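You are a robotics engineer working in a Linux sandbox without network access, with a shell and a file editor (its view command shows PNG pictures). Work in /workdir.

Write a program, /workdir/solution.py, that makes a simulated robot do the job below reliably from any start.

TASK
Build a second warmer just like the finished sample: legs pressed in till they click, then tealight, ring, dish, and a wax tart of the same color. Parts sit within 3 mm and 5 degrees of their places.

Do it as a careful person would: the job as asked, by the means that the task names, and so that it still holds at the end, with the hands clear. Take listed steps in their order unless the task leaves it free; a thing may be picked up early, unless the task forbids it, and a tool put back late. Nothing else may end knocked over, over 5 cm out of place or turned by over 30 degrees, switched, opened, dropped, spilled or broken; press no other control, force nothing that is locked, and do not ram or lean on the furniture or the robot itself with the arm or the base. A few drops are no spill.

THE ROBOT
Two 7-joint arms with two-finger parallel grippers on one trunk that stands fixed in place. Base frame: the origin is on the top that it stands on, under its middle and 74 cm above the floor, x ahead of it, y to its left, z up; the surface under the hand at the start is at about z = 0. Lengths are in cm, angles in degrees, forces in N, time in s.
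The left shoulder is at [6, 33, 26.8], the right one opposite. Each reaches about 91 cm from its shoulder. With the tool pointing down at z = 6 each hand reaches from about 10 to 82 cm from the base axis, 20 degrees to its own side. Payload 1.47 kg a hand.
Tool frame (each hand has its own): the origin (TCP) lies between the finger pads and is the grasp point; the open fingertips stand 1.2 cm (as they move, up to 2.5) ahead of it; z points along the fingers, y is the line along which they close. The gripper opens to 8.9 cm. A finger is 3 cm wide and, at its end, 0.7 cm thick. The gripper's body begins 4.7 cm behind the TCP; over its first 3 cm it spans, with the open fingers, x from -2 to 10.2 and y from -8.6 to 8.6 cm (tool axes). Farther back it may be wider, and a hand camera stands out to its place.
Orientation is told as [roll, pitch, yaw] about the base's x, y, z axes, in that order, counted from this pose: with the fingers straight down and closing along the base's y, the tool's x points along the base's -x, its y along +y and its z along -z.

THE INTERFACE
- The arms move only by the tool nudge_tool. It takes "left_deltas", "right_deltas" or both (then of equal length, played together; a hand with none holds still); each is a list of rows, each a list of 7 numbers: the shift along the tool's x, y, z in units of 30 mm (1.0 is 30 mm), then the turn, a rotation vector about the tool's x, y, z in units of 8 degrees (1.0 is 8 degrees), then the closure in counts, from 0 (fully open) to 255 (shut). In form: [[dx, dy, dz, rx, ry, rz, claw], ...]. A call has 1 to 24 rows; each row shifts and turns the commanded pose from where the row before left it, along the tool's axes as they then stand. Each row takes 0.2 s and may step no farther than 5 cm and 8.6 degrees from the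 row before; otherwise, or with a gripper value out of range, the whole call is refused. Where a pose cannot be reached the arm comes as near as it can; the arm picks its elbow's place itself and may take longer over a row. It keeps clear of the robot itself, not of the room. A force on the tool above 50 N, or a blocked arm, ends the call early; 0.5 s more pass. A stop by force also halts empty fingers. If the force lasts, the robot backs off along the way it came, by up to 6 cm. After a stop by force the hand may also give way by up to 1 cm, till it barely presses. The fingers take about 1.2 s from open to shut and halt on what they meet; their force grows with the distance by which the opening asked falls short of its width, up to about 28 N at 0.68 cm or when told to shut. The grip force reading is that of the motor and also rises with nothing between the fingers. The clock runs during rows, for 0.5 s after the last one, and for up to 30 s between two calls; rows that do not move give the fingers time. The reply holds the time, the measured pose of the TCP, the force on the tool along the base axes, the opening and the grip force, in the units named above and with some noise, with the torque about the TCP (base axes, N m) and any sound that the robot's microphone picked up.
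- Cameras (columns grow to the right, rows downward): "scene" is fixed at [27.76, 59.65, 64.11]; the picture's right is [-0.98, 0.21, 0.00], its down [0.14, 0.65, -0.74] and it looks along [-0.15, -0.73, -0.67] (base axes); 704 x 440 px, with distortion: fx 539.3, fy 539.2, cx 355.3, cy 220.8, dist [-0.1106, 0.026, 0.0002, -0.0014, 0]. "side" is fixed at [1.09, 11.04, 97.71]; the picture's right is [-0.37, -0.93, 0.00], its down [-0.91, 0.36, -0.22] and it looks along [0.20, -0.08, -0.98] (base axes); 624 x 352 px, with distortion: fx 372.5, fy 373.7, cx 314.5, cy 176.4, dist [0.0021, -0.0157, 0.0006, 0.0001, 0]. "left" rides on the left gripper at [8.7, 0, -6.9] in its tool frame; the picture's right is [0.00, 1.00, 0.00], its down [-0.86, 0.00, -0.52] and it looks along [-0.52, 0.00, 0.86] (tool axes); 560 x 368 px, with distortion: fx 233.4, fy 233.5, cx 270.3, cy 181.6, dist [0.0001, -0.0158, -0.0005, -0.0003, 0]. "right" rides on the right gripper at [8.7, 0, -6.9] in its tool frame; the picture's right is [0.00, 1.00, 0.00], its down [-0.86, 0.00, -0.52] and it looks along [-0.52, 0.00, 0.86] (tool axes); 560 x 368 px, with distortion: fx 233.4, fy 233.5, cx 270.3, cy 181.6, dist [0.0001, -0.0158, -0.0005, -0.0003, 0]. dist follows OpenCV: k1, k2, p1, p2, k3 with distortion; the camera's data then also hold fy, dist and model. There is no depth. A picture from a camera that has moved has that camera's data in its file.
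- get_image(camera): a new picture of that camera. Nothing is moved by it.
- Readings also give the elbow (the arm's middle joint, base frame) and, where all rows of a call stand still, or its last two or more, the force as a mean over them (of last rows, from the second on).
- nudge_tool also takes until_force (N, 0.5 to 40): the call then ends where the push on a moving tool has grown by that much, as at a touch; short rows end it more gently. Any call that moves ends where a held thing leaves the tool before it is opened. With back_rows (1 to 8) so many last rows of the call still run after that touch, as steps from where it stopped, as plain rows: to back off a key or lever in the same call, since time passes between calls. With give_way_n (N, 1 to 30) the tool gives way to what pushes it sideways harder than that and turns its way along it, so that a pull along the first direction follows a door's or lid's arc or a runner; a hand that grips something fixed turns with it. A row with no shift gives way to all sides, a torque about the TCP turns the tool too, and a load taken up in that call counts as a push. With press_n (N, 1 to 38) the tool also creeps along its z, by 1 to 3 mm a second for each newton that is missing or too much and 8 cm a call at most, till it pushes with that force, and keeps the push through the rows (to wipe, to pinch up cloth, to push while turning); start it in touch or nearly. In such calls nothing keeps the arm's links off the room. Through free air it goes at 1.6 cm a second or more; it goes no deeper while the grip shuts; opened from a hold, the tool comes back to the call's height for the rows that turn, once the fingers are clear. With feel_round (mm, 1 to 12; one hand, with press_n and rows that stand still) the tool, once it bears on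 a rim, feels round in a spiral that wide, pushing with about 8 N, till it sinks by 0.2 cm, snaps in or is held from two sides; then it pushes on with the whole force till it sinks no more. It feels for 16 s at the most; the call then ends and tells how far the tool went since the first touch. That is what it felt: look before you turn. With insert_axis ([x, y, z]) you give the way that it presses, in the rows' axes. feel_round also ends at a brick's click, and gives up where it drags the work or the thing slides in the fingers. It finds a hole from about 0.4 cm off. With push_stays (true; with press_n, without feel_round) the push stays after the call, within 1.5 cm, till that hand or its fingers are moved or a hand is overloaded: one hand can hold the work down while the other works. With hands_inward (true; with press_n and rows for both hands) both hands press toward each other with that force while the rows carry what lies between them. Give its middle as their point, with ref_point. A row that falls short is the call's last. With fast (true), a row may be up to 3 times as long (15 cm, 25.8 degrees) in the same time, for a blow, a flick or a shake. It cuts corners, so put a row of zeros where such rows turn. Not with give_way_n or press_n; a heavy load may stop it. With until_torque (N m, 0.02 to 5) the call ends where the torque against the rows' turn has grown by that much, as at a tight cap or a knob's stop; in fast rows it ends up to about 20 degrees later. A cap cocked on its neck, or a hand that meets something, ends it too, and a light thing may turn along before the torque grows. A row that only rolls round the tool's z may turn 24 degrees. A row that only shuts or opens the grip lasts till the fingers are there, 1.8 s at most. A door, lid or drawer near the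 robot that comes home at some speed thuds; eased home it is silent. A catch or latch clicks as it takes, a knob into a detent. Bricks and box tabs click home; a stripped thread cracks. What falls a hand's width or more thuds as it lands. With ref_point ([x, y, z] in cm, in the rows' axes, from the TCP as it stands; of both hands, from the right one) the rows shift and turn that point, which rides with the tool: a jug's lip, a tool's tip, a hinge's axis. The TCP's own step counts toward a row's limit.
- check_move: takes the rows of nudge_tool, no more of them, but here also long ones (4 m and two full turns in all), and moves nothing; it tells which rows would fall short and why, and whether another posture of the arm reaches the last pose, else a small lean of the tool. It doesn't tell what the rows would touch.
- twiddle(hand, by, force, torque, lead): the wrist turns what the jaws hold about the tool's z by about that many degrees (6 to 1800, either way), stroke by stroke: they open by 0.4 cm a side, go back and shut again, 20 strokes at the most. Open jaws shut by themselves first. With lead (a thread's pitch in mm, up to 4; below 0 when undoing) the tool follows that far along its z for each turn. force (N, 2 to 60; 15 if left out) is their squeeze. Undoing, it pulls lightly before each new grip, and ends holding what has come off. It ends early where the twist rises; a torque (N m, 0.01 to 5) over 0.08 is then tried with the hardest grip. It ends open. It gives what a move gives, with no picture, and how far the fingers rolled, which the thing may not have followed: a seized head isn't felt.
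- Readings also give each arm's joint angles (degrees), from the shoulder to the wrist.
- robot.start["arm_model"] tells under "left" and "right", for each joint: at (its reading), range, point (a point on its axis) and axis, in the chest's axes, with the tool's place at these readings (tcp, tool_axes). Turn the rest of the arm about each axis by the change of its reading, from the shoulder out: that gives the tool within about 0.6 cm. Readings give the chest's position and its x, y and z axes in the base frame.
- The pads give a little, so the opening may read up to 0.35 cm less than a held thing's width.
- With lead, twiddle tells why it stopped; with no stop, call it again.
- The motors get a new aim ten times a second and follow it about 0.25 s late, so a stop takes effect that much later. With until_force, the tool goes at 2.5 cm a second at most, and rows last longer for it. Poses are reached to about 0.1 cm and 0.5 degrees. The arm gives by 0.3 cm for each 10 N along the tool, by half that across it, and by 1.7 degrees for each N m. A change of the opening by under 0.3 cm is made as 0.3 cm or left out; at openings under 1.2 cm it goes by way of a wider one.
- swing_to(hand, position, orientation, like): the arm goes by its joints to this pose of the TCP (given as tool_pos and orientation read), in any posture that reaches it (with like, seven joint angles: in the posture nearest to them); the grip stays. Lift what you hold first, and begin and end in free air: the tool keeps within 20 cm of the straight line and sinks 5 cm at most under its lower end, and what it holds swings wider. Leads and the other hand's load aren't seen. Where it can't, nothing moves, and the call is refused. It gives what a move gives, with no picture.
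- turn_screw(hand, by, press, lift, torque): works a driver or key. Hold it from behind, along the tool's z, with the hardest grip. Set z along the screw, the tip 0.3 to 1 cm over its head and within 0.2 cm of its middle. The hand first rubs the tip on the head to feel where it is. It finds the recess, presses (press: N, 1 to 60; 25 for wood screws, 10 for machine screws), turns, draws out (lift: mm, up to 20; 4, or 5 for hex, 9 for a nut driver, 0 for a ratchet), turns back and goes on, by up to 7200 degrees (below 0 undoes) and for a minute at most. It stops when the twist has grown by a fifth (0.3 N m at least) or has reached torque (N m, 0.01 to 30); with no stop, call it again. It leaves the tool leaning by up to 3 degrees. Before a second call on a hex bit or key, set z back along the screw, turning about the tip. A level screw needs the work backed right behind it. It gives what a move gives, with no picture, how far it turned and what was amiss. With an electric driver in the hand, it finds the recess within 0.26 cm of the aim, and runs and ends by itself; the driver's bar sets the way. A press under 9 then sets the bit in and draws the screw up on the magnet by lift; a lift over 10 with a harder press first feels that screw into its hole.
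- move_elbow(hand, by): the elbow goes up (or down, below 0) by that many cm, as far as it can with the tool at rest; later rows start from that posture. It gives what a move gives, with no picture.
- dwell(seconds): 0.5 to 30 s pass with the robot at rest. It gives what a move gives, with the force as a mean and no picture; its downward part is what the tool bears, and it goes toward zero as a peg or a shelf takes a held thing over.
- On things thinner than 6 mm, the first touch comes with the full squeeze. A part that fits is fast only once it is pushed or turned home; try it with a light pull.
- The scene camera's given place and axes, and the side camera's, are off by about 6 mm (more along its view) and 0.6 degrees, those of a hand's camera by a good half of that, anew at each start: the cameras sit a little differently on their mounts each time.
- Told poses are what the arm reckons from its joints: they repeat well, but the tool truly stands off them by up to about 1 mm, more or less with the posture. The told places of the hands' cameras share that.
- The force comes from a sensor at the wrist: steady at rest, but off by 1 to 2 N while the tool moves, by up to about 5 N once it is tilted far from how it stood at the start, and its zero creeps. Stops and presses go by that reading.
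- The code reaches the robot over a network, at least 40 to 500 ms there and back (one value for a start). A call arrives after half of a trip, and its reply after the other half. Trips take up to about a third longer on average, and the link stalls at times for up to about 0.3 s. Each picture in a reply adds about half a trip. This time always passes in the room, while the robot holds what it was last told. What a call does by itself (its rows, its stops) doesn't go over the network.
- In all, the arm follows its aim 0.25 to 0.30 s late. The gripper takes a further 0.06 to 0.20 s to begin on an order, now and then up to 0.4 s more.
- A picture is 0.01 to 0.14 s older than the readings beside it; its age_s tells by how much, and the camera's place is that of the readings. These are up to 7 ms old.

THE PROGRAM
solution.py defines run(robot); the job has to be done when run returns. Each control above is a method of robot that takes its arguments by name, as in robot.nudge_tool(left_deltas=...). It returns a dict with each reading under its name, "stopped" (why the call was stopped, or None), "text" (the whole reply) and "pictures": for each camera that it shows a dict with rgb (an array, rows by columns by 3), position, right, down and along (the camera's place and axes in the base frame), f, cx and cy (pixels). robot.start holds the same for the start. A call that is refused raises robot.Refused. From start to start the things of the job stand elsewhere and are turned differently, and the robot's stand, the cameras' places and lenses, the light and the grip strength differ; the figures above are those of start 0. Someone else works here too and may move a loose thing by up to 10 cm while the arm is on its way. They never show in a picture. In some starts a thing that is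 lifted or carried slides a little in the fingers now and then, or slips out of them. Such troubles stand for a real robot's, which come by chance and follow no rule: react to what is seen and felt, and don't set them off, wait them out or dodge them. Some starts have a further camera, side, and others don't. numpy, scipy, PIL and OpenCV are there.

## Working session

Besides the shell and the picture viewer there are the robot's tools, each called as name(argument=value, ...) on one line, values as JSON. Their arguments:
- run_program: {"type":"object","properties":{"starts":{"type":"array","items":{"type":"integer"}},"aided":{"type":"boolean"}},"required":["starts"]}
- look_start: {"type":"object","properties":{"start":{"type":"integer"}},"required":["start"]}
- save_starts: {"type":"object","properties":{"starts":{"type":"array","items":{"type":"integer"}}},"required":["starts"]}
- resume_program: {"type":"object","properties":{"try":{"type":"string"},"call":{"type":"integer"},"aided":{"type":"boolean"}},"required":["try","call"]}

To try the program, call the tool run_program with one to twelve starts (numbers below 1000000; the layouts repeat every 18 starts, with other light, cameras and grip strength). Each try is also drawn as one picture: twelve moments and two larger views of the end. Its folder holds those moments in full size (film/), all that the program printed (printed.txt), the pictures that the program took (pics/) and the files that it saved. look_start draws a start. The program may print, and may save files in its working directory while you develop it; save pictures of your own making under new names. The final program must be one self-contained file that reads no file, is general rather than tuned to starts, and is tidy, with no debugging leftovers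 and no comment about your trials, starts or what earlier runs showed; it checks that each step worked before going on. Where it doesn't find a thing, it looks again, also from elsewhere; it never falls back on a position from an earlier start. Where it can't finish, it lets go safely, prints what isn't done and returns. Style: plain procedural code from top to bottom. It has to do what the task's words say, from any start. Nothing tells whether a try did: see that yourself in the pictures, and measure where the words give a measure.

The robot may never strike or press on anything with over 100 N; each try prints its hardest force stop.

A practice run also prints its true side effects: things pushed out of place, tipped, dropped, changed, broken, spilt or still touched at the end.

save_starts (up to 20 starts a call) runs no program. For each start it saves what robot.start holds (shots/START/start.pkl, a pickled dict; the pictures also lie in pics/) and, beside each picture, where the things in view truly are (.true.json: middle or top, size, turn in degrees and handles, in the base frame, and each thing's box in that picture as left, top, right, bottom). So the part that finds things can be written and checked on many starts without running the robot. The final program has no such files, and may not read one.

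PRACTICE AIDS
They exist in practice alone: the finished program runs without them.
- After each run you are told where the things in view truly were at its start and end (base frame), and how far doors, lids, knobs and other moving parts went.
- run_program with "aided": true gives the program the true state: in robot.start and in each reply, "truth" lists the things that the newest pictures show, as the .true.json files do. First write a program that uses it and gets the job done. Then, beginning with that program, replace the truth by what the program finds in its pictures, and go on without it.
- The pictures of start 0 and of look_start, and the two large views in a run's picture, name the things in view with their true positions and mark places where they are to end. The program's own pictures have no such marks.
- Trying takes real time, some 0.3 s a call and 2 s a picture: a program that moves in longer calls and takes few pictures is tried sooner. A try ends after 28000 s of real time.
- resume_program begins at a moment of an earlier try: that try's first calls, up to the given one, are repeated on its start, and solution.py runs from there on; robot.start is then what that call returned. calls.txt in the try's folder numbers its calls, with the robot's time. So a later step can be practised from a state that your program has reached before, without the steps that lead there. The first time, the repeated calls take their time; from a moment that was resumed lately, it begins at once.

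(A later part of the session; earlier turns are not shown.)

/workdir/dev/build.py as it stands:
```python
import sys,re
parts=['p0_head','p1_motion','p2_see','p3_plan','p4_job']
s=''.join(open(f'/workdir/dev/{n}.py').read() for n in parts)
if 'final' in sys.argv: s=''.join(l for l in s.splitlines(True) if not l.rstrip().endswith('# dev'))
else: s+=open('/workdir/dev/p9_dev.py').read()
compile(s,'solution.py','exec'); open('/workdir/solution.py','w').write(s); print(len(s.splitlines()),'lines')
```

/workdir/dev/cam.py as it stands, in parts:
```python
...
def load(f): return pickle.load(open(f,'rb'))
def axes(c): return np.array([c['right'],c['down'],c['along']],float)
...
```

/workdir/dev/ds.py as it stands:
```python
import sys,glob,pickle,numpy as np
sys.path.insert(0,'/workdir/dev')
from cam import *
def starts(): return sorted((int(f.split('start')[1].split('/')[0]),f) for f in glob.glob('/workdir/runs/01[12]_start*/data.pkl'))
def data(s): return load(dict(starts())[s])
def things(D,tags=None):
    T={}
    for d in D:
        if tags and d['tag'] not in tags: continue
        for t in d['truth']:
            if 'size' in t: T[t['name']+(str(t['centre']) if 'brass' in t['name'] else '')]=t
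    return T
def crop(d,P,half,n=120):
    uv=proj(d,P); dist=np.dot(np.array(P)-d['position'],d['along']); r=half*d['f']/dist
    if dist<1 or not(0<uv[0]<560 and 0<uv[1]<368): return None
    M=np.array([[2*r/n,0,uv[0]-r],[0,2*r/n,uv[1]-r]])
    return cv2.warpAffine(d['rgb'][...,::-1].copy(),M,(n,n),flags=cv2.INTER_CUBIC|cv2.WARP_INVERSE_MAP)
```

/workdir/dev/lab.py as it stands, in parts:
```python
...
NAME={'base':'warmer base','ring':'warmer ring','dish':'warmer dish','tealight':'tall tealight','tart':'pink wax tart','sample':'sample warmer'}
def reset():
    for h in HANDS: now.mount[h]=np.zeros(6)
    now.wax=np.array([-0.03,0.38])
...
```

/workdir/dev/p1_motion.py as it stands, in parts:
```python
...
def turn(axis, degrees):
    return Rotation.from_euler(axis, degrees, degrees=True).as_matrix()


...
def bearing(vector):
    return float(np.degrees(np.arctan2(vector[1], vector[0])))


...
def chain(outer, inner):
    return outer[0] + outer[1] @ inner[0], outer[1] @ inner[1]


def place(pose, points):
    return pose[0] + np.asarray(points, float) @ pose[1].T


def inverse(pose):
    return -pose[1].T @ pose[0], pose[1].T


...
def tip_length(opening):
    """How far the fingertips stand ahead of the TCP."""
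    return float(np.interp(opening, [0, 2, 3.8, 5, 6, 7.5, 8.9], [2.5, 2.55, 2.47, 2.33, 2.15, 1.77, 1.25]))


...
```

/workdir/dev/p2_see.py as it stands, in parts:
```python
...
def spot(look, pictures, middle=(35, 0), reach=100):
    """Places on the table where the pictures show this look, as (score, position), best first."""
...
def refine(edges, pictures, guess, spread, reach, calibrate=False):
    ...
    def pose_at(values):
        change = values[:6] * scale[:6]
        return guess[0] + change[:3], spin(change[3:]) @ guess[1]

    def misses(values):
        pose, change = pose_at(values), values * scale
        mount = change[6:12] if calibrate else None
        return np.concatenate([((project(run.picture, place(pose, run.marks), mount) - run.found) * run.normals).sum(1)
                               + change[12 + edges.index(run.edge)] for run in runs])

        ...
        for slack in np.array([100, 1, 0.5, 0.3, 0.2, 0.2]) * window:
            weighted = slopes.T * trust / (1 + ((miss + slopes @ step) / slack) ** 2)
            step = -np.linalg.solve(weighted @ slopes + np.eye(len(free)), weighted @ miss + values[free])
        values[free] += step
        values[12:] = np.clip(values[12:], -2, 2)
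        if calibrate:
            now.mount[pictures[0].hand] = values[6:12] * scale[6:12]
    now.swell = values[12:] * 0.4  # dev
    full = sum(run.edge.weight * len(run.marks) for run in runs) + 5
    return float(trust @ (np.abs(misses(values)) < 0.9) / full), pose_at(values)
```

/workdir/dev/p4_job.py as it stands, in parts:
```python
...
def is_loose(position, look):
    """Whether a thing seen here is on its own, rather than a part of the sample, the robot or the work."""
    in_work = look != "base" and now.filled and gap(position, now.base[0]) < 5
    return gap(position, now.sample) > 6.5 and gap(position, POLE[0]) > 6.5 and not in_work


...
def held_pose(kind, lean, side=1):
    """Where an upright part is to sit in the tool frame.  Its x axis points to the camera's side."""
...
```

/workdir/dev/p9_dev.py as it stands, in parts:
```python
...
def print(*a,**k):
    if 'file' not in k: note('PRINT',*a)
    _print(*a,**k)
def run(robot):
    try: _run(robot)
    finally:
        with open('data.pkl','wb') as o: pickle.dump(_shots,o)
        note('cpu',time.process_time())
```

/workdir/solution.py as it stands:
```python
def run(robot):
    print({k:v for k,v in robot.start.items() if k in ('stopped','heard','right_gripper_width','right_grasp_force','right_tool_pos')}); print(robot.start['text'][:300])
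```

```bash
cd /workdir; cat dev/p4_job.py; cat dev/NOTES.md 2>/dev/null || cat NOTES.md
```

```text
# ---------------------------------------------------------------- finding the things

def survey():
    """Look over the whole table with both hands, and note where each thing seems to be."""
    now.overview = []
    for hand in HANDS:
        make_room(hand)
        for x, y, yaw in SURVEY_VIEWS:
            travel(hand, (np.array([x, y * SIDE[hand], 38.0]), tool_axes(yaw * SIDE[hand], 25)))
            now.overview.append(take_picture(hand))
    samples = [position for _, position in spot("sample", now.overview) if not now.placed or gap(position, now.base[0]) > 9]
    if not samples:
        raise Setback("the sample was not found")
    now.sample = samples[0]
    now.wax = wax_color(now.overview, now.sample + 15 * UP)
    if now.wax is None:
        raise Setback("the color of the sample's tart could not be told")
    now.sightings = {look: [position for _, position in spot(look, now.overview) if is_loose(position, look)][:4]
                     for look in LOOKS if look != "sample"}
    if not now.sightings["base"] and not now.base:
        raise Setback("the base was not found")
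    now.base = now.base or (now.sightings["base"][0], np.eye(3))
    now.standing = [position for score, position in spot("leg", now.overview) if score > 0.3 and is_loose(position, "leg")]
    now.bulk = map_bulky_things(now.overview, [now.sample, now.base[0], *now.sightings["base"][:1]])
    note("survey", now.sample, now.wax, {k: np.round(v[:1], 1).tolist() for k, v in now.sightings.items()}, np.array(now.standing)[:, :2].tolist() if now.standing else [])  # dev


def is_loose(position, look):
    """Whether a thing seen here is on its own, rather than a part of the sample, the robot or the work."""
    in_work = look != "base" and now.filled and gap(position, now.base[0]) < 5
    return gap(position, now.sample) > 6.5 and gap(position, POLE[0]) > 6.5 and not in_work


def moved_edges(edges, offset):
    return [edge._replace(at=tuple(np.add(edge.at, offset))) for edge in edges]


def work_edges():
    """The edges of the warmer as far as it is built, from the bottom up."""
    gone = [HOLES[hole] for hole in now.filled]
    edges = [edge for edge in EDGES["base"] if edge.at not in gone]
    if "tealight" in now.placed:
        edges = edges[:2] + moved_edges(EDGES["tealight"], PARTS["tealight"].seat * UP)
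    for hole in gone:
        edges += moved_edges(EDGES["leg"], hole + PARTS["leg"].seat * UP)
    if "ring" in now.placed:
        edges += [Edge(((4.5, 9.6), (4.5, 10.4)), "blue", 1, FAR, solid=True), Edge(((4.5, 10.4),), "light", 1, NEAR)]
    if "dish" in now.placed:
        edges += moved_edges(EDGES["dish"], PARTS["dish"].seat * UP)
    return edges


def measure_work(picture):
    """Measure the warmer near where it stood before, and tell whether it was there."""
    quality, pose = fit(work_edges(), [picture], [(now.base[0] * [1, 1, 0], now.base[1])], (0.5, 0.5, 0.1, 0, 0, 3))
    note("work", quality, pose[0], bearing(pose[1][:, 0]), truth="base")  # dev
    if quality > 0.5:
        now.base = pose
    return quality > 0.5


def find_work():
    """Find the base, with all that is on it, wherever it stands now."""
    for attempt in range(3):
        for position in [now.base[0]] + now.sightings["base"][:2] * (attempt > 0):
            picture = look_at(position + 3 * UP, 26 + 4 * attempt)
            if measure_work(picture):
                return
            guesses = [place for _, place in spot("base", [picture], position, 14) if is_loose(place, "base")][:2]
            for guess in guesses:
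                quality, pose = fit_any_turn(work_edges(), [picture], [(guess, np.eye(3))], (1, 1, 0.3, 0, 0, 10))
                note("find work", quality, pose[0], bearing(pose[1][:, 0]), truth="base")  # dev
                if quality > 0.55:
                    now.base = pose
                    return
        survey()
    raise Setback("the base was not found")


def calibrate(hand):
    """Learn how the camera truly sits on the hand, from the base seen at four turns of the wrist."""
    for _ in range(3):
        pictures = []
        for wind, distance in ((50, 17), (135, 24), (225, 17), (310, 24)):
            try:
                pictures.append(look_at(now.base[0] + 2.4 * UP, distance, [hand], wind))
            except Setback:
                break
        if len(pictures) < 4:
            return
        flat = now.base[0] * [1, 1, 0], now.base[1]
        quality, pose = refine(EDGES["base"], pictures, flat, (1, 1, 0, 0, 0, 10), 22, calibrate=True)
        note("calibrate", hand, quality, now.mount[hand], pose[0], truth="base")  # dev
        if quality > 0.75:
            now.base = pose
            now.calibrated.add(hand)
            return
        now.mount[hand] = np.zeros(6)
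        find_work()


def recognize(kind, picture, near):
    """The pose of a loose part in the picture, within reach of a position, or None."""
    spots = [(score - gap(position, near) / 40, position) for score, position in spot(kind, [picture], near, 13)
             if is_loose(position, kind)]
    for _, position in sorted(spots, key=lambda entry: -entry[0])[:3]:
        if kind == "ring":
            guesses = [(position + height * UP, np.eye(3)) for height in (0, 1)]
            guesses += [(position + 0.6 * UP, spin(0.15 * heading(way))) for way in range(0, 360, 45)]
            quality, pose = fit_any_turn(EDGES[kind], [picture], guesses, (1, 1, 0.6, 5, 5, 10))
        else:
            guess = position + (1.3 if kind == "leg" else 0) * UP, np.eye(3)
            quality, pose = fit(EDGES[kind], [picture], [guess], (1, 1, 0, 0, 0, 0))
        note("recognize", kind, quality, pose[0], truth=kind)  # dev
        if quality > 0.5:
            return pose
    return None


def find_part(kind):
    """Look at a loose part from near; where it is gone, look again from farther, then everywhere."""
    for attempt in range(3):
        for position in now.sightings[kind][:1 + attempt]:
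            for distance in (22, 34):
                picture = look_at(position + PARTS[kind].height / 2 * UP, distance)
                pose = recognize(kind, picture, position)
                if pose and kind == "leg" and all(gap(leg, pose[0]) > 1.8 for leg in now.standing):
                    break
                if pose:
                    now.sightings[kind] = [pose[0]] + [other for other in now.sightings[kind] if gap(other, pose[0]) > 2.5]
                    return pose, picture
        survey()
    raise Setback(f"the {kind} was not found")


# ---------------------------------------------------------------- choosing grips

def held_pose(kind, lean, side=1):
    """Where an upright part is to sit in the tool frame.  Its x axis points to the camera's side."""
    part, axes = PARTS[kind], tool_axes(180, lean)
    height = max(part.height - part.depth, 0.12 + 1.6 * abs(np.sin(np.radians(lean))))
    tips = np.array([0.0, 0.0, height])
    if kind == "ring":
        return chain(inverse((tips + [0, 3.25 * side, 0] - tip_length(part.width) * axes[:, 2], axes)), (0 * UP, turn("z", 30 * side + 60 + 60 * (side < 0) * 0)))
    if kind == "leg":
        tips[0] = 1.5 * np.sin(np.radians(lean))
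    else:
        tips[0] = 0.6 * np.sign(lean) if lean else 0.45 * (kind != "tart")
    return inverse((tips - tip_length(part.width) * axes[:, 2], axes))


def grips(kind, pose):
    """The ways to take a part that lies at this pose, as (cost, held pose, tool pose)."""
    leans = {"leg": (0, 15, -15, 30, -30), "ring": (0,)}.get(kind, (0, 15, -15, 30, -30, 42))
    for lean, side in product(leans, (1, -1) if kind == "ring" else (1,)):
        held = held_pose(kind, lean, side)
        for angle in range(0, 360, 120 if kind == "ring" else 15):
            yield abs(lean) / 8, held, chain((pose[0], pose[1] @ turn("z", angle)), inverse(held))


def seats(kind, held):
    """The ways to put a part that is held like this in its place, as (cost, hole, turn on the base)."""
    lean = np.degrees(np.arccos(np.clip(-held[1][2, 2], -1, 1)))
    if kind == "leg":
        return [(0, hole, angle) for hole in range(3) if hole not in now.filled for angle in range(0, 360, 15)]
    if lean > (20 if kind == "dish" else 8):
        return []
    if kind == "tart":
        return [(0, None, angle) for angle in range(0, 360, 15)]
    return [(0, None, angle) for angle in (0, 120, 240)] + [(2, None, angle) for angle in (60, 180, 300)] * (kind == "dish")


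def seat_pose(kind, hole, angle):
    offset = PARTS[kind].seat * UP + (0 if hole is None else HOLES[hole])
    return chain(now.base, (offset, turn("z", angle)))


def backed(pose, distance):
    return pose[0] - distance * pose[1][:, 2], pose[1]


def seat_choices(hand, kind, held):
    """The seats that this hand might reach, as (cost, hand, hole, turn, tool pose)."""
    part, choices = PARTS[kind], []
    balls = obstacles(None if kind == "leg" else now.base[0])
    for cost, hole, angle in seats(kind, held):
        tool = chain(seat_pose(kind, hole, angle), inverse(held))
        cost += hazard(hand, tool, part.width + 1.5, balls) + strain(hand, raised(tool, part.hover))
        choices.append((cost + abs(wrist_wind(hand, tool) - 180) / 200, hand, hole, angle, tool))
    return choices


def spare_places(hand, kind, held):
    """Bare places where this hand could set the part down for a better grip, like seat_choices."""
    balls, choices = obstacles(), []
    takers = [other for other in HANDS if other in now.calibrated
              and shortlist(seat_choices(other, kind, held_pose(kind, 0)))]
    for x, y in product(range(22, 52, 4), range(-44, 45, 4)):
        position = np.array([x, y, 0.0])
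        rings = np.vstack([circle(radius, 0.5)[::3] for radius in np.arange(1, PARTS[kind].radius + 4)]) + position
        if clutter(now.overview, rings).max() > 0.5 or gap(position, now.base[0]) < 12:
            continue
        ease = min([strain(other, (position + 4 * UP, tool_axes(180))) for other in takers] + [np.inf])
        for angle in range(0, 360, 45):
            tool = chain((position, turn("z", angle)), inverse(held))
            cost = ease + hazard(hand, tool, PARTS[kind].gape, balls) + gap(position, now.base[0]) / 30
            choices.append((cost + abs(wrist_wind(hand, tool) - 180) / 200, hand, None, angle, tool))
    return choices


def grip_choices(kind, pose, picture):
    """The grips that a hand might reach, as (cost, hand, held pose, tool pose)."""
    part, balls, choices = PARTS[kind], obstacles(without=pose[0]), []
    for cost, held, tool in grips(kind, pose):
        tips = place(tool, [(x, side * (part.gape / 2 + y), tip_length(part.gape))
                            for x in np.linspace(-1.9, 1.9, 7) for y in (0, 0.5, 1.1) for side in (-1, 1)])
        low = tips[tips[:, 2] < (1.15 if kind == "ring" else 2.7)] * [1, 1, 0] + 0.9 * UP
        if len(low):
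            cost += 8 * clutter([picture] + now.overview, low).sum() / len(tips) * 3
        for hand in HANDS:
            risk = hazard(hand, tool, part.gape, balls) + hazard(hand, backed(tool, 7.5), part.gape, balls) / 2
            choices.append((cost + risk + effort(hand, tool) + 3 * (hand not in now.calibrated), hand, held, tool))
    return choices


def choose_grip(kind, pose, picture):
    """The best grip that is in reach: one that also leads to the seat, else one to set it down from."""
    choices = [choice for choice in grip_choices(kind, pose, picture) if choice[0] < np.inf]
    onward = {}
    for _, hand, held, _ in choices:
        if (hand, id(held)) not in onward:
            onward[hand, id(held)] = shortlist(seat_choices(hand, kind, held), 4) * (hand in now.calibrated)
    ranked = [(cost + (onward[hand, id(held)] or [(7,)])[0][0], hand, held, tool) for cost, hand, held, tool in choices
              if onward[hand, id(held)] or kind != "leg"]
    for _, hand, held, tool in shortlist(ranked, 40):
        if in_reach(hand, [backed(tool, 7.5), tool, raised(tool, 4)]):
            note("grip", kind, hand, "cost", _, "yaw", tool_yaw(tool[1]), "lean", np.degrees(np.arccos(-tool[1][2, 2])), "direct", bool(onward[hand, id(held)]))  # dev
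            return hand, held, tool
    raise Setback(f"no hand can reach the {kind}")


# ---------------------------------------------------------------- handling the parts

def lower(hand, goal, force, slow=0.0):
    """Go to the goal, the last part slowly, but stop at a touch.  Gives the way that is left."""
    way = now.aim[hand][0] - goal[0]
    length = np.linalg.norm(way)
    if length > slow + 0.1:
        move(hand, [(goal[0] + way * slow / length, goal[1])], 0.6, until_force=force)
    if slow and (length <= slow + 0.1 or not now.reading["stopped"]):
        move(hand, [goal], 0.1, until_force=force)
    return float(np.linalg.norm(measured(hand)[0] - goal[0]))


def pick_up(kind):
    """Take the part from wherever it lies, and lift it clear."""
    part = PARTS[kind]
    pose, picture = find_part(kind)
    hand, held, tool = choose_grip(kind, pose, picture)
    set_opening(hand, part.gape)
    travel(hand, backed(tool, 7.5))
    pose = chain(tool, held)
    spread = (0.5, 0.5, 0.15, 2, 2, 3) if kind == "ring" else (0.5, 0.5, 0, 0, 0, 0)
    quality, pose = fit(EDGES[kind], [take_picture(hand)], [pose], spread)
    note("pregrasp", kind, quality, pose[0], truth=kind)  # dev
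    if quality < 0.45:
        raise Setback(f"the {kind} is no longer where it was")
    tool = chain(pose, inverse(held))
    move(hand, [backed(tool, 4.5 if kind == "leg" else 2.5)], 2.0, until_force=6)
    if now.reading["stopped"] or lower(hand, tool, 4, 0.6) > 0.3:
        raise Setback(f"the fingers did not get round the {kind}")
    set_opening(hand, 0)
    if abs(opening(hand) - part.width) > 0.35:
        raise Setback(f"the fingers did not close on the {kind}")
    now.load = SimpleNamespace(kind=kind, hand=hand, pose=chain(inverse(measured(hand)), pose))
    now.standing = [leg for leg in now.standing if kind != "leg" or gap(leg, pose[0]) > 2]
    now.sightings[kind].pop(0)
    move(hand, [raised(now.aim[hand], 3.0)], 1.5)
    check_load()


def check_load():
    if opening(now.load.hand) < PARTS[now.load.kind].width - 0.6:
        raise Setback(f"the {now.load.kind} slipped out of the fingers")


def measure_load(picture):
    """See how the part sits in the fingers by now, and blank it out of the picture."""
    load, part = now.load, PARTS[now.load.kind]
    expected = chain(picture.tool, load.pose)
    guesses = [raised(expected, -slide) for slide in (0, 0.4, 0.8)]
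    spread = {"leg": (0.2, 0.2, 0.3, 1, 1, 0), "ring": (0.3, 0.3, 0.3, 3, 3, 4)}.get(load.kind, (0.12, 0.12, 0.4, 0, 0, 0))
    quality, pose = fit(EDGES[load.kind], [picture], guesses, spread, 4)
    note("load", load.kind, quality, pose[0] - expected[0], np.degrees(spin_between(expected[1], pose[1])), "in tool", chain(inverse(picture.tool), pose)[0], pose[0], truth=load.kind)  # dev
    if quality > 0.4:
        load.pose = chain(inverse(picture.tool), pose)
    cover(picture, place(pose, np.vstack([circle(part.radius + 0.2, height) for height in (0, part.height)])))


def carry_to(choices):
    """Carry the load to just over the best of these places that is in reach."""
    hover = PARTS[now.load.kind].hover
    for _, hand, hole, angle, tool in shortlist(choices):
        if in_reach(hand, [raised(tool, hover), tool]):
            travel(hand, raised(tool, hover))
            check_load()
            return hole, angle, tool
    return None


def line_up(hole, angle):
    """Bring the load exactly over its seat, and give the tool's pose for the seated part."""
    hand, kind = now.load.hand, now.load.kind
    for _ in range(3):
        picture = take_picture(hand)
        measure_load(picture)
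        if not measure_work(picture):
            raise Setback("the warmer is no longer where it was")
        tool = chain(seat_pose(kind, hole, angle), inverse(now.load.pose))
        off = gap(tool[0], picture.tool[0]) + 5 * np.linalg.norm(spin_between(tool[1], picture.tool[1]))
        move(hand, [raised(tool, PARTS[kind].hover)])
        check_load()
        if off < 0.6:
            return tool
    raise Setback(f"the {kind} could not be lined up")


def let_go(wider=1.2):
    """Open the fingers a little, and draw the hand up and away."""
    hand, width = now.load.hand, opening(now.load.hand)
    now.load = None
    set_opening(hand, min(width + wider, FULL_OPENING))
    move(hand, [backed(now.aim[hand], 1.5)], 0.5)
    move(hand, [raised(backed(now.aim[hand], 3.5), 4.0)])


def press_leg_in(hole, tool):
    """Feed the leg into its hole and press until it clicks."""
    hand, now.clicked = now.load.hand, False
    for offset in ((0, 0), (0, 0), (0.12, 0), (-0.12, 0), (0, 0.12), (0, -0.12), (0.24, 0), (-0.24, 0)):
        goal = tool[0] + tool[1][:, 1] * offset[1] + np.cross(tool[1][:, 1], UP) * offset[0], tool[1]
        move(hand, [raised(goal, 1.3)], 0.6, until_force=4)
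        left = lower(hand, goal, 3, 1.3)
        note("feed", offset, "left", left, "F", now.reading[hand + "_ft_force"], now.clicked)  # dev
        check_load()
        if left < 0.42 or now.clicked:
            break
        move(hand, [raised(now.aim[hand], 0.8)], 0.4)
    else:
        raise Setback("the leg did not find its hole")
    for _ in range(8):
        if now.clicked:
            break
        play(hand, rows_through(hand, [raised(now.aim[hand], -0.25)], 0.09, 8.0), until_force=25)
        now.aim[hand] = raised(now.aim[hand], -0.25)
        note("press", measured(hand)[0] - goal[0], "F", now.reading[hand + "_ft_force"], now.reading.get("heard"))  # dev
    if not now.clicked:
        raise Setback("the leg did not click")
    now.filled.append(hole)
    move(hand, [raised(now.aim[hand], 0.2)], 0.2)
    let_go(2.0)


def set_on_seat(tool):
    """Lower the load onto its seat until it, or the hand, touches, and let go."""
    hand, kind = now.load.hand, now.load.kind
    lowest = {"tart": 11.3}.get(kind, 0) + tip_length(opening(hand))
    goal = raised(tool, max(-0.15, lowest - tool[0][2]))
    clear = 12.0 - PARTS[kind].seat
    move(hand, [raised(tool, max(clear, 3.0))], 2.0)
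    check_load()
    left = lower(hand, goal, 3, 1.8)
    note("set", kind, "left", left, "above seat", measured(hand)[0][2] - tool[0][2], "F", now.reading[hand + "_ft_force"])  # dev
    if left > 2.0:
        move(hand, [raised(tool, PARTS[kind].hover)], 2.0)
        raise Setback(f"the {kind} did not go down to its seat")
    if now.reading["stopped"]:
        move(hand, [raised(now.aim[hand], 0.05)], 0.1)
    let_go(0.7)


def set_down():
    """Put the load on a bare place of the table."""
    hand, kind, held = now.load.hand, now.load.kind, now.load.pose
    choice = carry_to(spare_places(hand, kind, held))
    if not choice:
        raise Setback(f"there is no place to set the {kind} down")
    tool = choice[2]
    move(hand, [raised(tool, 2.0)], 2.0)
    lower(hand, raised(tool, -0.05), 3, 1.2)
    now.sightings[kind].insert(0, chain(tool, held)[0])
    let_go()


def is_seated(kind):
    """Look whether the part sits level and in the middle of its seat."""
    seat = seat_pose(kind, None, 0)
    pictures = [look_at(seat[0] + PARTS[kind].height * UP, 22)]
    measure_work(pictures[0])
    seat = seat_pose(kind, None, 0)
    quality, pose = fit(EDGES[kind], pictures, [seat], (0.3, 0.3, 0.3, 5, 5, 3 * (kind == "ring")))
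    note("seated", kind, quality, pose[0] - seat[0], np.degrees(spin_between(seat[1], pose[1])), pose[0], truth=kind)  # dev
    return True


def install(kind):
    """Bring one part to its place, trying again after a setback."""
    for _ in range(6):
        try:
            if not now.load:
                pick_up(kind)
            choice = carry_to(seat_choices(now.load.hand, kind, now.load.pose))
            if not choice:
                set_down()
                continue
            tool = line_up(*choice[:2])
            if kind == "leg":
                press_leg_in(choice[0], tool)
                return
            set_on_seat(tool)
            if is_seated(kind):
                now.placed.append(kind)
                return
        except Setback as setback:
            print(f"Trying again: {setback}.")
            recover()
    raise Setback(f"the {kind} could not be put in its place")


def recover():
    """Come to a state from which the next try can begin."""
    for hand in HANDS:
        if hand not in now.parked:
            now.aim[hand] = measured(hand)
            if now.load and opening(hand) < PARTS[now.load.kind].width - 0.6:
                now.load = None
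            if not now.load:
                set_opening(hand, max(opening(hand) + 0.8, 3.2))
            move(hand, [raised(now.aim[hand], 5.0)], 1.5)


def run(robot):
    vars(now).update(robot=robot, reading=robot.start, claw=dict.fromkeys(HANDS, 0), parked=set(), calibrated=set(),
                     mount=dict.fromkeys(HANDS, np.zeros(6)), base=None, filled=[], placed=[], load=None, clicked=False)
    now.aim = {hand: measured(hand) for hand in HANDS}
    try:
        for hand in HANDS:
            move(hand, [raised(now.aim[hand], max(0, 36 - now.aim[hand][0][2]))])
        survey()
        find_work()
        for hand in HANDS[::-1]:
            calibrate(hand)
        for kind in ("leg", "leg", "leg", "tealight", "ring", "dish", "tart"):
            install(kind)
        print("The warmer is built.")
    except Setback as setback:
        print(f"Not finished: {setback}.")
    for hand in HANDS:
        park(hand)
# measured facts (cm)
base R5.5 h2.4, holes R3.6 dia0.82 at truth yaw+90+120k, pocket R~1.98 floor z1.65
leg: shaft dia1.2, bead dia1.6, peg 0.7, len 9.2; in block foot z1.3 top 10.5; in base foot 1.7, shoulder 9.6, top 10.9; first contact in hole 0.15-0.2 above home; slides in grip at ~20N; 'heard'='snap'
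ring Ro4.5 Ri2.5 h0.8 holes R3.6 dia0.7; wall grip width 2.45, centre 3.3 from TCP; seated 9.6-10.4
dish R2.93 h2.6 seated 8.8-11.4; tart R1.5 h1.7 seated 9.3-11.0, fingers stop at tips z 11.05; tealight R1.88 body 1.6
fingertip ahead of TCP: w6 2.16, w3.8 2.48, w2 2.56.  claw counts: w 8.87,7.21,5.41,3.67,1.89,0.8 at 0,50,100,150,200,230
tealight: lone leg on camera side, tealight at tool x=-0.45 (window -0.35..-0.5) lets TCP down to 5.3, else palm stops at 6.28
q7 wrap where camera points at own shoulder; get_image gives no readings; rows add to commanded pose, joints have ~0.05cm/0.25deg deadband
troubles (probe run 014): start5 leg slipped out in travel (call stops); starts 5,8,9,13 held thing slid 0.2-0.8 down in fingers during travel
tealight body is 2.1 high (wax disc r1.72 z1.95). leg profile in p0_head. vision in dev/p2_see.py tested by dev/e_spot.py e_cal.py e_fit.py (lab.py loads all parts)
```

View /workdir/start0/pics/000_scene.png

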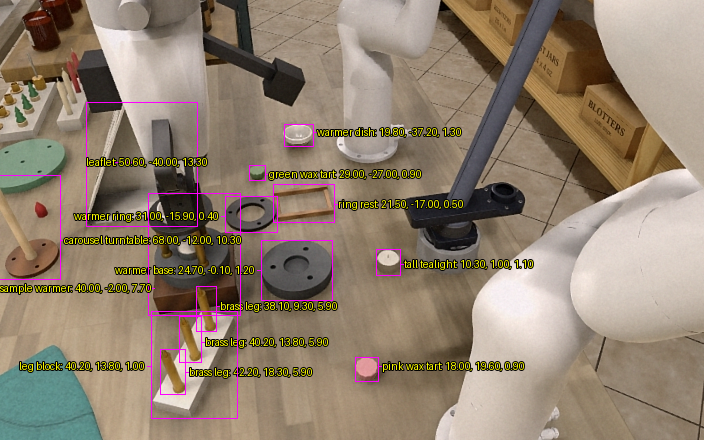

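```bash
cd /workdir; sed -i 's/^def reset():/def reset():\n    now.mount={}/' dev/lab.py; cat > /tmp/a.py <<'E'
import sys; sys.path.insert(0,'/workdir/dev')
from lab import *
for kind in PARTS:
    for lean in ((0,15,-15) if kind!='ring' else (0,)):
        for side in ((1,-1) if kind=='ring' else (1,)):
            h=held_pose(kind,lean,side)
            tool=inverse(h)
            print(kind,lean,side,'part in tool',h[0],'x axis',h[1][:,0],'TCP in part',tool[0],'tips',place(tool,[0,0,tip_length(PARTS[kind].width)]), 'bearing',round(bearing(tool[0])))
E
python3 /tmp/a.py; cat start0/pics/000_scene.json | head -30; ls shots/0 shots/0/pics; python3 -c "
import json,glob
for t in json.load(open(glob.glob('shots/0/pics/*scene.true.json')[0])): print(t)" | head -40
```

```text
leg 0 1 part in tool [0.   0.   7.73] x axis [ 1. -0.  0.] TCP in part [0.   0.   7.73] tips [0.  0.  5.2] bearing 0
leg 15 1 part in tool [-1.72  0.    7.45] x axis [ 0.97 -0.    0.26] TCP in part [-0.27  0.    7.64] tips [0.39 0.   5.2 ] bearing 180
leg -15 1 part in tool [ 1.72 -0.    7.45] x axis [ 0.97 -0.   -0.26] TCP in part [ 0.27 -0.    7.64] tips [-0.39 -0.    5.2 ] bearing 0
tealight 0 1 part in tool [-0.45  0.    3.42] x axis [ 1. -0.  0.] TCP in part [ 0.45 -0.    3.42] tips [ 0.45 -0.    0.95] bearing 0
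tealight 15 1 part in tool [-0.83  0.    3.24] x axis [ 0.97 -0.    0.26] TCP in part [-0.04  0.    3.34] tips [0.6  0.   0.95] bearing 180
tealight -15 1 part in tool [ 0.83 -0.    3.24] x axis [ 0.97 -0.   -0.26] TCP in part [ 0.04 -0.    3.34] tips [-0.6  -0.    0.95] bearing 0
ring 0 1 part in tool [0.   3.25 2.65] x axis [ 0. -1.  0.] TCP in part [3.25 0.   2.65] tips [3.25 0.   0.12] bearing 0
ring 0 -1 part in tool [-0.   -3.25  2.65] x axis [ 0.87 -0.5   0.  ] TCP in part [-1.62 -2.81  2.65] tips [-1.62 -2.81  0.12] bearing -120
dish 0 1 part in tool [-0.45  0.    3.77] x axis [ 1. -0.  0.] TCP in part [ 0.45 -0.    3.77] tips [ 0.45 -0.    1.6 ] bearing 0
dish 15 1 part in tool [-0.99  0.    3.56] x axis [ 0.97 -0.    0.26] TCP in part [0.04 0.   3.69] tips [0.6 0.  1.6] bearing 0
dish -15 1 part in tool [ 0.99 -0.    3.56] x axis [ 0.97 -0.   -0.26] TCP in part [-0.04 -0.    3.69] tips [-0.6 -0.   1.6] bearing -180
tart 0 1 part in tool [0.   0.   3.26] x axis [ 1. -0.  0.] TCP in part [0.   0.   3.26] tips [0.   0.   0.75] bearing 0
tart 15 1 part in tool [-0.77  0.    3.08] x axis [ 0.97 -0.    0.26] TCP in part [-0.05  0.    3.17] tips [0.6  0.   0.75] bearing 180
tart -15 1 part in tool [ 0.77 -0.    3.08] x axis [ 0.97 -0.   -0.26] TCP in part [ 0.05 -0.    3.17] tips [-0.6  -0.    0.75] bearing 0
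{"position": [27.76, 59.65, 64.11], "right": [-0.9782, 0.2079, 0.0], "down": [0.139, 0.6542, -0.7434], "along": [-0.1545, -0.7272, -0.6688], "f": 539.3, "cx": 355.3, "cy": 220.8, "fy": 539.2, "dist": [-0.1106, 0.026, 0.0002, -0.0014, 0], "model": "radial", "age_s": 0.044}shots/0:
pics
start.pkl

shots/0/pics:
000_left.json
000_left.png
000_left.true.json
000_right.json
000_right.png
000_right.true.json
000_scene.json
000_scene.png
000_scene.true.json
000_side.json
000_side.png
000_side.true.json
time_s
things
```

```bash
cd /workdir; python3 - <<'E'
p='dev/p4_job.py'; s=open(p).read()
s=s.replace('''        return chain(inverse((tips + [0, 3.25 * side, 0] - tip_length(part.width) * axes[:, 2], axes)), (0 * UP, turn("z", 30 * side + 60 + 60 * (side < 0) * 0)))
''','''        tips[1] = 3.25 * side
        return chain(inverse((tips - tip_length(part.width) * axes[:, 2], axes)), (0 * UP, turn("z", 30 * side)))
''')
s=s.replace('''guesses = [place for _, place in spot("base", [picture], position, 14) if is_loose(place, "base")][:2]''','''guesses = [guess for _, guess in spot("base", [picture], position, 14) if is_loose(guess, "base")][:2]''')
open(p,'w').write(s)
E
python3 /tmp/a.py | grep ring; python3 dev/build.py
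```

```text
leg 0 1 part in tool [0.   0.   7.73] x axis [ 1. -0.  0.] TCP in part [0.   0.   7.73] tips [0.  0.  5.2] bearing 0
leg 15 1 part in tool [-1.72  0.    7.45] x axis [ 0.97 -0.    0.26] TCP in part [-0.27  0.    7.64] tips [0.39 0.   5.2 ] bearing 180
leg -15 1 part in tool [ 1.72 -0.    7.45] x axis [ 0.97 -0.   -0.26] TCP in part [ 0.27 -0.    7.64] tips [-0.39 -0.    5.2 ] bearing 0
tealight 0 1 part in tool [-0.45  0.    3.42] x axis [ 1. -0.  0.] TCP in part [ 0.45 -0.    3.42] tips [ 0.45 -0.    0.95] bearing 0
tealight 15 1 part in tool [-0.83  0.    3.24] x axis [ 0.97 -0.    0.26] TCP in part [-0.04  0.    3.34] tips [0.6  0.   0.95] bearing 180
tealight -15 1 part in tool [ 0.83 -0.    3.24] x axis [ 0.97 -0.   -0.26] TCP in part [ 0.04 -0.    3.34] tips [-0.6  -0.    0.95] bearing 0
ring 0 1 part in tool [0.   3.25 2.65] x axis [ 0.87 -0.5   0.  ] TCP in part [1.62 2.81 2.65] tips [1.62 2.81 0.12] bearing 60
ring 0 -1 part in tool [-0.   -3.25  2.65] x axis [0.87 0.5  0.  ] TCP in part [ 1.62 -2.81  2.65] tips [ 1.62 -2.81  0.12] bearing -60
dish 0 1 part in tool [-0.45  0.    3.77] x axis [ 1. -0.  0.] TCP in part [ 0.45 -0.    3.77] tips [ 0.45 -0.    1.6 ] bearing 0
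dish 15 1 part in tool [-0.99  0.    3.56] x axis [ 0.97 -0.    0.26] TCP in part [0.04 0.   3.69] tips [0.6 0.  1.6] bearing 0
dish -15 1 part in tool [ 0.99 -0.    3.56] x axis [ 0.97 -0.   -0.26] TCP in part [-0.04 -0.    3.69] tips [-0.6 -0.   1.6] bearing -180
tart 0 1 part in tool [0.   0.   3.26] x axis [ 1. -0.  0.] TCP in part [0.   0.   3.26] tips [0.   0.   0.75] bearing 0
tart 15 1 part in tool [-0.77  0.    3.08] x axis [ 0.97 -0.    0.26] TCP in part [-0.05  0.    3.17] tips [0.6  0.   0.75] bearing 180
tart -15 1 part in tool [ 0.77 -0.    3.08] x axis [ 0.97 -0.   -0.26] TCP in part [ 0.05 -0.    3.17] tips [-0.6  -0.    0.75] bearing 0
1192 lines
```

run_program(starts=[0,1], aided=true)

```text
start 0: the program ran to its end; ended at 392 s after 273 calls; force stops 0; side effects: none; picture: runs/015_start0/film.png
truly, at the start (base frame, cm): warmer base middle [24.7, -0.1, 1.2], turned -92.0 degrees; tall tealight middle [10.3, 1.0, 1.1], turned -114.0 degrees; warmer ring middle [31.0, -15.9, 0.4], turned 140.0 degrees; warmer dish middle [19.8, -37.2, 1.3], turned -32.0 degrees; pink wax tart middle [18.0, 19.6, 0.9], turned -168.0 degrees; brass leg middle [42.2, 18.3, 5.9], turned -115.0 degrees; brass leg middle [40.2, 13.8, 5.9], turned -115.0 degrees; brass leg middle [38.1, 9.3, 5.9], turned -115.0 degrees; sample warmer middle [40.0, -2.0, 7.7], turned -90.0 degrees; leg block middle [40.2, 13.8, 1.0], turned -115.0 degrees; ring rest middle [21.5, -17.0, 0.5], turned -90.0 degrees; green wax tart middle [29.0, -27.0, 0.9], turned -90.0 degrees; carousel turntable middle [68.0, -12.0, 10.3], turned 90.0 degrees; leaflet middle [50.6, -40.0, 13.3], turned 90.0 degrees
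truly, at the end (base frame, cm): warmer base middle [24.7, 0.0, 1.2], turned -92.0 degrees; tall tealight middle [24.7, -0.1, 2.7], turned -27.0 degrees; warmer ring middle [31.0, -15.9, 0.4], turned 140.0 degrees; warmer dish middle [19.8, -37.2, 1.3], turned -32.0 degrees; pink wax tart middle [18.0, 19.6, 0.9], turned -168.0 degrees; brass leg middle [22.8, -3.1, 6.3], turned -133.0 degrees; brass leg middle [28.3, -0.2, 6.3], turned 10.0 degrees; brass leg middle [23.0, 3.1, 6.3], turned -146.0 degrees
Trying again: the fingers did not get round the ring.
Trying again: the fingers did not get round the ring.
Trying again: the fingers did not get round the ring.
Trying again: the fingers did not get round the ring.
Trying again: the fingers did not get round the ring.
Trying again: the fingers did not get round the ring.
Not finished: the ring could not be put in its place.

start 1: the program ran to its end; ended at 257 s after 196 calls; force stops 0; side effects: none; picture: runs/015_start1/film.png
truly, at the start (base frame, cm): warmer base middle [18.3, 2.1, 1.2], turned -124.0 degrees; tall tealight middle [32.1, 29.4, 1.1], turned -25.0 degrees; warmer ring middle [18.7, -15.7, 1.4], turned 92.0 degrees; warmer dish middle [21.6, -31.1, 1.3], turned -26.0 degrees; pink wax tart middle [11.8, 22.4, 0.9], turned 76.0 degrees; brass leg middle [40.3, 18.3, 5.9], turned -115.0 degrees; brass leg middle [38.2, 13.8, 5.9], turned -115.0 degrees; brass leg middle [36.0, 9.3, 5.9], turned -115.0 degrees; sample warmer middle [45.0, -2.0, 7.7], turned -90.0 degrees; carousel turntable middle [73.0, -12.0, 10.3], turned 90.0 degrees; leg block middle [38.2, 13.8, 1.0], turned -115.0 degrees; leaflet middle [55.6, -40.0, 13.3], turned 90.0 degrees; green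 wax tart middle [34.0, -27.0, 0.9], turned -90.0 degrees; teal party t-shirt middle [76.4, 33.0, 0.2], its own corners (two of the hem, then the upper outer ends) [[99.5, 49.7, 0.2], [99.5, 16.4, 0.2], [64.9, 7.8, 0.3], [64.9, 58.2, 0.3]], the middle of its top edge [56.1, 33.0, 0.2], 100% lying open
truly, at the end (base frame, cm): warmer base middle [18.3, 2.1, 1.2], turned -124.0 degrees; tall tealight middle [32.1, 29.4, 1.1], turned -25.0 degrees; warmer ring middle [18.7, -15.7, 1.4], turned 92.0 degrees; warmer dish middle [21.6, -31.1, 1.3], turned -26.0 degrees; pink wax tart middle [11.8, 22.4, 0.9], turned 76.0 degrees; brass leg middle [40.3, 18.3, 5.9], turned -115.0 degrees; brass leg middle [38.2, 13.8, 5.9], turned -115.0 degrees; brass leg middle [36.0, 9.3, 5.9], turned -115.0 degrees
Trying again: no hand can reach the leg.
Trying again: no hand can reach the leg.
Trying again: no hand can reach the leg.
Trying again: no hand can reach the leg.
Trying again: no hand can reach the leg.
Trying again: no hand can reach the leg.
Not finished: the leg could not be put in its place.
```

```bash
cd /workdir; cat runs/015_start0/log.txt | cut -c1-220; echo; cat runs/015_start1/log.txt | cut -c1-220 | head -14
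```

```text
56 #7 survey [40.30 -1.90 0.00] [-0.05 0.41] {'base': [[25.0, 0.5, 0.0]], 'ring': [[31.0, -16.0, 0.0]], 'dish': [[19.9, -37.3, 0.0]], 'tealight': [[10.3, 1.1, 0.0]], 'tart': [[18.1, 19.7, 0.0]], 'leg': [[42.7, 18.5, 0.0]
67 #8 work 0.95 [25.22 -0.17 0.07] -2.10  | err [0.52 -0.07 0.07] tilt 0 yaw 118
88 #12 calibrate left 0.94 [0.12 0.17 0.40 -0.00 0.01 0.00] [24.84 -0.01 0.00]  | err [0.14 0.09 0.00] tilt 0 yaw 118
121 #16 calibrate right 0.96 [-0.03 -0.02 -0.28 -0.01 0.00 0.00] [24.80 -0.08 0.00]  | err [0.10 0.02 0.00] tilt 0 yaw 118
126 #17 recognize leg 0.94 [42.31 18.33 1.30]  | err [0.11 0.03 -0.00] tilt 0 yaw 95
126 #17 grip leg right cost 0.54 yaw -105.00 lean 0.00 direct True 
135 #18 pregrasp leg 0.86 [42.33 18.29 1.30]  | err [0.13 -0.01 0.00] tilt 0 yaw 95
148 #19 load leg 0.92 [-0.02 0.08 0.06] [0.34 -0.20 -0.00] in tool [0.08 -0.09 7.64] [22.81 -3.13 5.21]  | err [0.01 -0.03 0.01] tilt 0 yaw 78
148 #19 work 0.96 [24.77 -0.10 -0.03] -2.29  | err [0.07 0.00 -0.03] tilt 0 yaw 118
154 #19 feed (0, 0) left 0.19 F [-1.1, 0.8, 0.3] False 
156 #19 press [0.05 0.04 0.17] F [-1.2, 0.6, 4.7] None 
157 #19 press [0.02 0.11 0.16] F [-1.6, -1.2, 10.1] None 
158 #19 press [0.06 0.25 0.13] F [-1.6, -1.9, 16.4] None 
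160 #19 press [0.01 0.11 -0.10] F [-2.7, -5.2, 17.0] snap 
169 #20 recognize leg 0.92 [38.14 9.21 1.30]  | err [0.04 -0.09 -0.00] tilt 0 yaw 95
169 #20 grip leg right cost 0.47 yaw -90.00 lean 0.00 direct True 
173 #21 pregrasp leg 0.94 [38.14 9.21 1.30]  | err [0.04 -0.09 0.00] tilt 0 yaw 95
186 #22 load leg 0.82 [0.02 -0.06 0.02] [-0.46 -0.06 0.00] in tool [-0.06 0.02 7.73] [23.19 3.13 5.19]  | err [0.09 0.03 0.09] tilt 0 yaw 63
186 #22 work 0.89 [24.80 -0.07 -0.01] -2.33  | err [0.10 0.03 -0.01] tilt 0 yaw 118
192 #22 feed (0, 0) left 0.14 F [-0.4, 0.3, 0.2] False 
194 #22 press [-0.02 0.02 0.12] F [-0.9, -1.5, 5.6] None 
195 #22 press [0.00 0.05 0.12] F [-0.9, -1.8, 10.1] None 
196 #22 press [0.03 0.16 0.09] F [-1.0, -1.9, 14.1] None 
198 #22 press [-0.12 0.08 -0.07] F [-3.6, -4.1, 17.8] snap 
207 #23 recognize leg 0.94 [40.23 13.75 1.30]  | err [0.03 -0.05 -0.00] tilt 0 yaw 95
207 #23 grip leg right cost 0.67 yaw -120.00 lean 0.00 direct True 
211 #24 pregrasp leg 0.94 [40.22 13.73 1.30]  | err [0.02 -0.07 0.00] tilt 0 yaw 95
226 #25 load leg 0.90 [-0.01 -0.04 0.10] [0.08 -0.18 0.00] in tool [0.02 -0.07 7.60] [28.39 -0.20 5.26]  | err [0.09 -0.10 0.06] tilt 0 yaw 93
226 #25 work 0.95 [24.72 -0.02 0.04] -3.47  | err [0.02 -0.02 0.04] tilt 0 yaw 117
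233 #25 feed (0, 0) left 0.14 F [-0.3, 0.3, 0.2] False 
234 #25 press [-0.01 0.02 0.14] F [-0.6, -1.0, 4.8] None 
235 #25 press [-0.01 0.04 0.13] F [-1.0, -2.5, 9.3] None 
236 #25 press [0.00 0.11 0.09] F [-1.5, -5.0, 16.1] None 
238 #25 press [0.02 0.11 0.08] F [-1.2, -5.0, 19.8] None 
239 #25 press [0.11 0.13 -0.05] F [-0.2, -6.0, 21.7] None 
240 #25 press [0.13 -0.00 -0.48] F [-0.4, -8.5, 19.1] snap 
251 #26 recognize tealight 0.83 [10.39 1.08 0.00]  | err [0.09 0.08 -0.05] tilt 0 yaw 96
251 #26 grip tealight right cost 1.92 yaw -150.00 lean 0.00 direct True 
256 #27 pregrasp tealight 0.73 [10.41 1.08 0.00]  | err [0.11 0.08 -0.05] tilt 0 yaw 96
270 #28 load tealight 0.67 [0.06 -0.03 -0.02] [0.00 0.00 0.00] in tool [-0.48 0.05 3.41] [24.71 -0.03 13.21]  | err [0.11 -0.03 -0.04] tilt 0 yaw 62
270 #28 work 0.97 [24.82 -0.03 0.04] -2.18  | err [0.12 -0.03 0.04] tilt 0 yaw 118
280 #28 set tealight left 0.08 above seat -0.09 F [-0.7, 1.2, 0.2] 
288 #29 work 0.89 [24.80 -0.05 0.04] -2.33  | err [0.10 -0.05 0.04] tilt 0 yaw 118
288 #29 seated tealight 0.85 [-0.09 0.06 -0.06] [-0.44 1.13 0.00] [24.71 0.01 1.63]  | err [0.01 0.11 -0.02] tilt 0 yaw 63
292 #30 recognize ring 0.91 [31.07 -15.93 -0.02]  | err [0.07 -0.03 -0.02] tilt 0 yaw 110
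292 #30 grip ring right cost 1.31 yaw -100.00 lean 0.11 direct True 
297 #31 pregrasp ring 0.92 [31.03 -15.98 -0.01]  | err [0.03 -0.08 -0.01] tilt 0 yaw 110
302 #31 PRINT Trying again: the fingers did not get round the ring. 
308 #32 recognize ring 0.92 [31.05 -15.96 0.02]  | err [0.05 -0.06 0.02] tilt 0 yaw 110
308 #32 grip ring right cost 1.52 yaw -99.77 lean 0.06 direct True 
313 #33 pregrasp ring 0.93 [31.06 -15.93 0.03]  | err [0.06 -0.03 0.03] tilt 0 yaw 110
318 #33 PRINT Trying again: the fingers did not get round the ring. 
324 #34 recognize ring 0.94 [31.07 -15.93 0.02]  | err [0.07 -0.03 0.02] tilt 0 yaw 110
324 #34 grip ring right cost 1.29 yaw -100.20 lean 0.13 direct True 
329 #35 pregrasp ring 0.92 [31.05 -15.93 0.03]  | err [0.05 -0.03 0.03] tilt 0 yaw 110
334 #35 PRINT Trying again: the fingers did not get round the ring. 
340 #36 recognize ring 0.91 [31.04 -15.93 -0.00]  | err [0.04 -0.03 -0.00] tilt 0 yaw 110
340 #36 grip ring right cost 1.27 yaw -100.22 lean 0.19 direct True 
345 #37 pregrasp ring 0.91 [31.05 -15.92 0.04]  | err [0.05 -0.02 0.04] tilt 0 yaw 110
350 #37 PRINT Trying again: the fingers did not get round the ring. 
356 #38 recognize ring 0.94 [31.02 -15.95 -0.02]  | err [0.02 -0.05 -0.02] tilt 0 yaw 110
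356 #38 grip ring right cost 1.40 yaw -100.10 lean 0.03 direct True 
361 #39 pregrasp ring 0.92 [31.05 -15.96 0.02]  | err [0.05 -0.06 0.02] tilt 0 yaw 110
366 #39 PRINT Trying again: the fingers did not get round the ring. 
372 #40 recognize ring 0.94 [31.05 -15.93 0.04]  | err [0.05 -0.03 0.04] tilt 0 yaw 110
372 #40 grip ring right cost 1.43 yaw -99.79 lean 0.20 direct True 
377 #41 pregrasp ring 0.92 [31.01 -15.95 0.03]  | err [0.01 -0.05 0.03] tilt 0 yaw 110
382 #41 PRINT Trying again: the fingers did not get round the ring. 
384 #41 PRINT Not finished: the ring could not be put in its place. 
392 #41 cpu 15.89 

54 #7 survey [44.80 -2.20 0.00] [-0.06 0.41] {'base': [[18.7, 1.7, 0.0]], 'ring': [[18.7, -15.7, 0.0]], 'dish': [[21.7, -31.0, 0.0]], 'tealight': [[32.2, 29.3, 0.0]], 'tart': [[12.1, 22.4, 0.0]], 'leg': [[36.4, 9.5, 0.0]
64 #8 work 0.56 [18.15 1.89 0.08] -0.14  | err [-0.15 -0.21 0.08] tilt 0 yaw 86
83 #12 calibrate left 0.56 [-0.21 -0.07 0.34 -0.00 0.00 0.00] [18.30 1.94 0.00]  | err [-0.00 -0.16 0.00] tilt 0 yaw 86
88 #13 work 0.57 [18.14 1.90 0.07] -0.55  | err [-0.16 -0.20 0.07] tilt 0 yaw 86
107 #17 calibrate left 0.54 [-0.25 -0.18 0.38 -0.01 0.01 0.00] [18.30 1.94 0.00]  | err [-0.00 -0.16 0.00] tilt 0 yaw 86
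113 #18 work 0.58 [18.13 1.88 0.07] -0.55  | err [-0.17 -0.22 0.07] tilt 0 yaw 86
131 #22 calibrate left 0.57 [-0.21 -0.15 0.34 -0.00 0.00 0.00] [18.30 1.95 0.00]  | err [-0.00 -0.15 0.00] tilt 0 yaw 86
137 #23 work 0.58 [18.15 1.89 0.06] -0.78  | err [-0.15 -0.21 0.06] tilt 0 yaw 86
168 #27 calibrate right 0.60 [0.08 -0.40 -0.40 -0.00 -0.00 -0.00] [18.24 2.16 0.00]  | err [-0.06 0.06 0.00] tilt 0 yaw 86
173 #28 work 0.55 [18.04 1.82 -0.05] -0.91  | err [-0.26 -0.28 -0.05] tilt 0 yaw 86
192 #32 calibrate right 0.59 [0.08 -0.39 -0.40 -0.00 -0.00 -0.00] [18.23 2.13 0.00]  | err [-0.07 0.03 0.00] tilt 0 yaw 86
198 #33 work 0.57 [18.03 1.83 -0.06] -1.02  | err [-0.27 -0.27 -0.06] tilt 0 yaw 86
216 #37 calibrate right 0.59 [0.07 -0.39 -0.43 -0.00 -0.00 -0.00] [18.23 2.13 0.00]  | err [-0.07 0.03 0.00] tilt 0 yaw 86
222 #38 work 0.56 [18.03 1.82 -0.06] -0.89  | err [-0.27 -0.28 -0.06] tilt 0 yaw 86
```

```bash
cd /workdir; grep -n "" runs/015_start0/calls.txt | sed -n 168,184p | cut -c1-330
```

```text
168:168 251.6 s check_move
169:169 252.9 s nudge_tool
170:170 254.6 s nudge_tool
171:171 255.5 s nudge_tool
172:172 255.7 s get_image
173:173 258.5 s nudge_tool
174:174 260.0 s nudge_tool
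175:175 261.9 s nudge_tool
176:176 263.6 s nudge_tool
177:177 264.7 s nudge_tool
178:178 264.9 s check_move
179:179 268.6 s nudge_tool
180:180 269.5 s nudge_tool
181:181 269.7 s get_image
182:182 270.8 s nudge_tool
183:183 271.7 s nudge_tool
184:184 275.8 s nudge_tool
```

```bash
cd /workdir; python3 - <<'E'
p='dev/p9_dev.py'; s=open(p).read()
s+='''_play=play; _calls=[0]
def play(hand,rows,**o):
    r=_play(hand,rows,**o)
    with open('moves.txt','a') as f: _print(f"{r['t']:.1f}",hand,len(rows),o,r[hand+'_tool_pos'],r[hand+'_orientation'],'F',r[hand+'_ft_force'],'w',r[hand+'_gripper_width'],r.get('heard') or '',r['stopped'] or '',file=f)
    return r
'''
open(p,'w').write(s)

p='dev/p2_see.py'; s=open(p).read()
s=s.replace('''    full = sum(run.edge.weight * len(run.marks) for run in runs) + 5
    return float(trust @ (np.abs(misses(values)) < 0.9) / full), pose_at(values)
''','''    weights, off_axis = (np.concatenate([np.full(len(run.marks), value(run.edge)) for run in runs])
                         for value in (lambda edge: edge.weight, lambda edge: any(edge.at[:2])))
    found = trust * (np.abs(misses(values)) < 0.9)
    shares = [found[group].sum() / (weights[group].sum() + 5) for group in (off_axis, ~off_axis) if group.any()]
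    return float(min(found.sum() / (weights.sum() + 5), 1.5 * min(shares))), pose_at(values)
''')
open(p,'w').write(s)
E
python3 dev/build.py; grep -n "29[0-9]\.\|30[0-2]\." runs/015_start0/calls.txt
```

```text
1200 lines
194:194 290.8 s nudge_tool
195:195 291.9 s nudge_tool
196:196 292.1 s get_image
197:197 292.6 s check_move
198:198 294.0 s nudge_tool
199:199 296.3 s nudge_tool
200:200 297.4 s nudge_tool
201:201 297.5 s get_image
202:202 300.4 s nudge_tool
203:203 302.2 s nudge_tool
```

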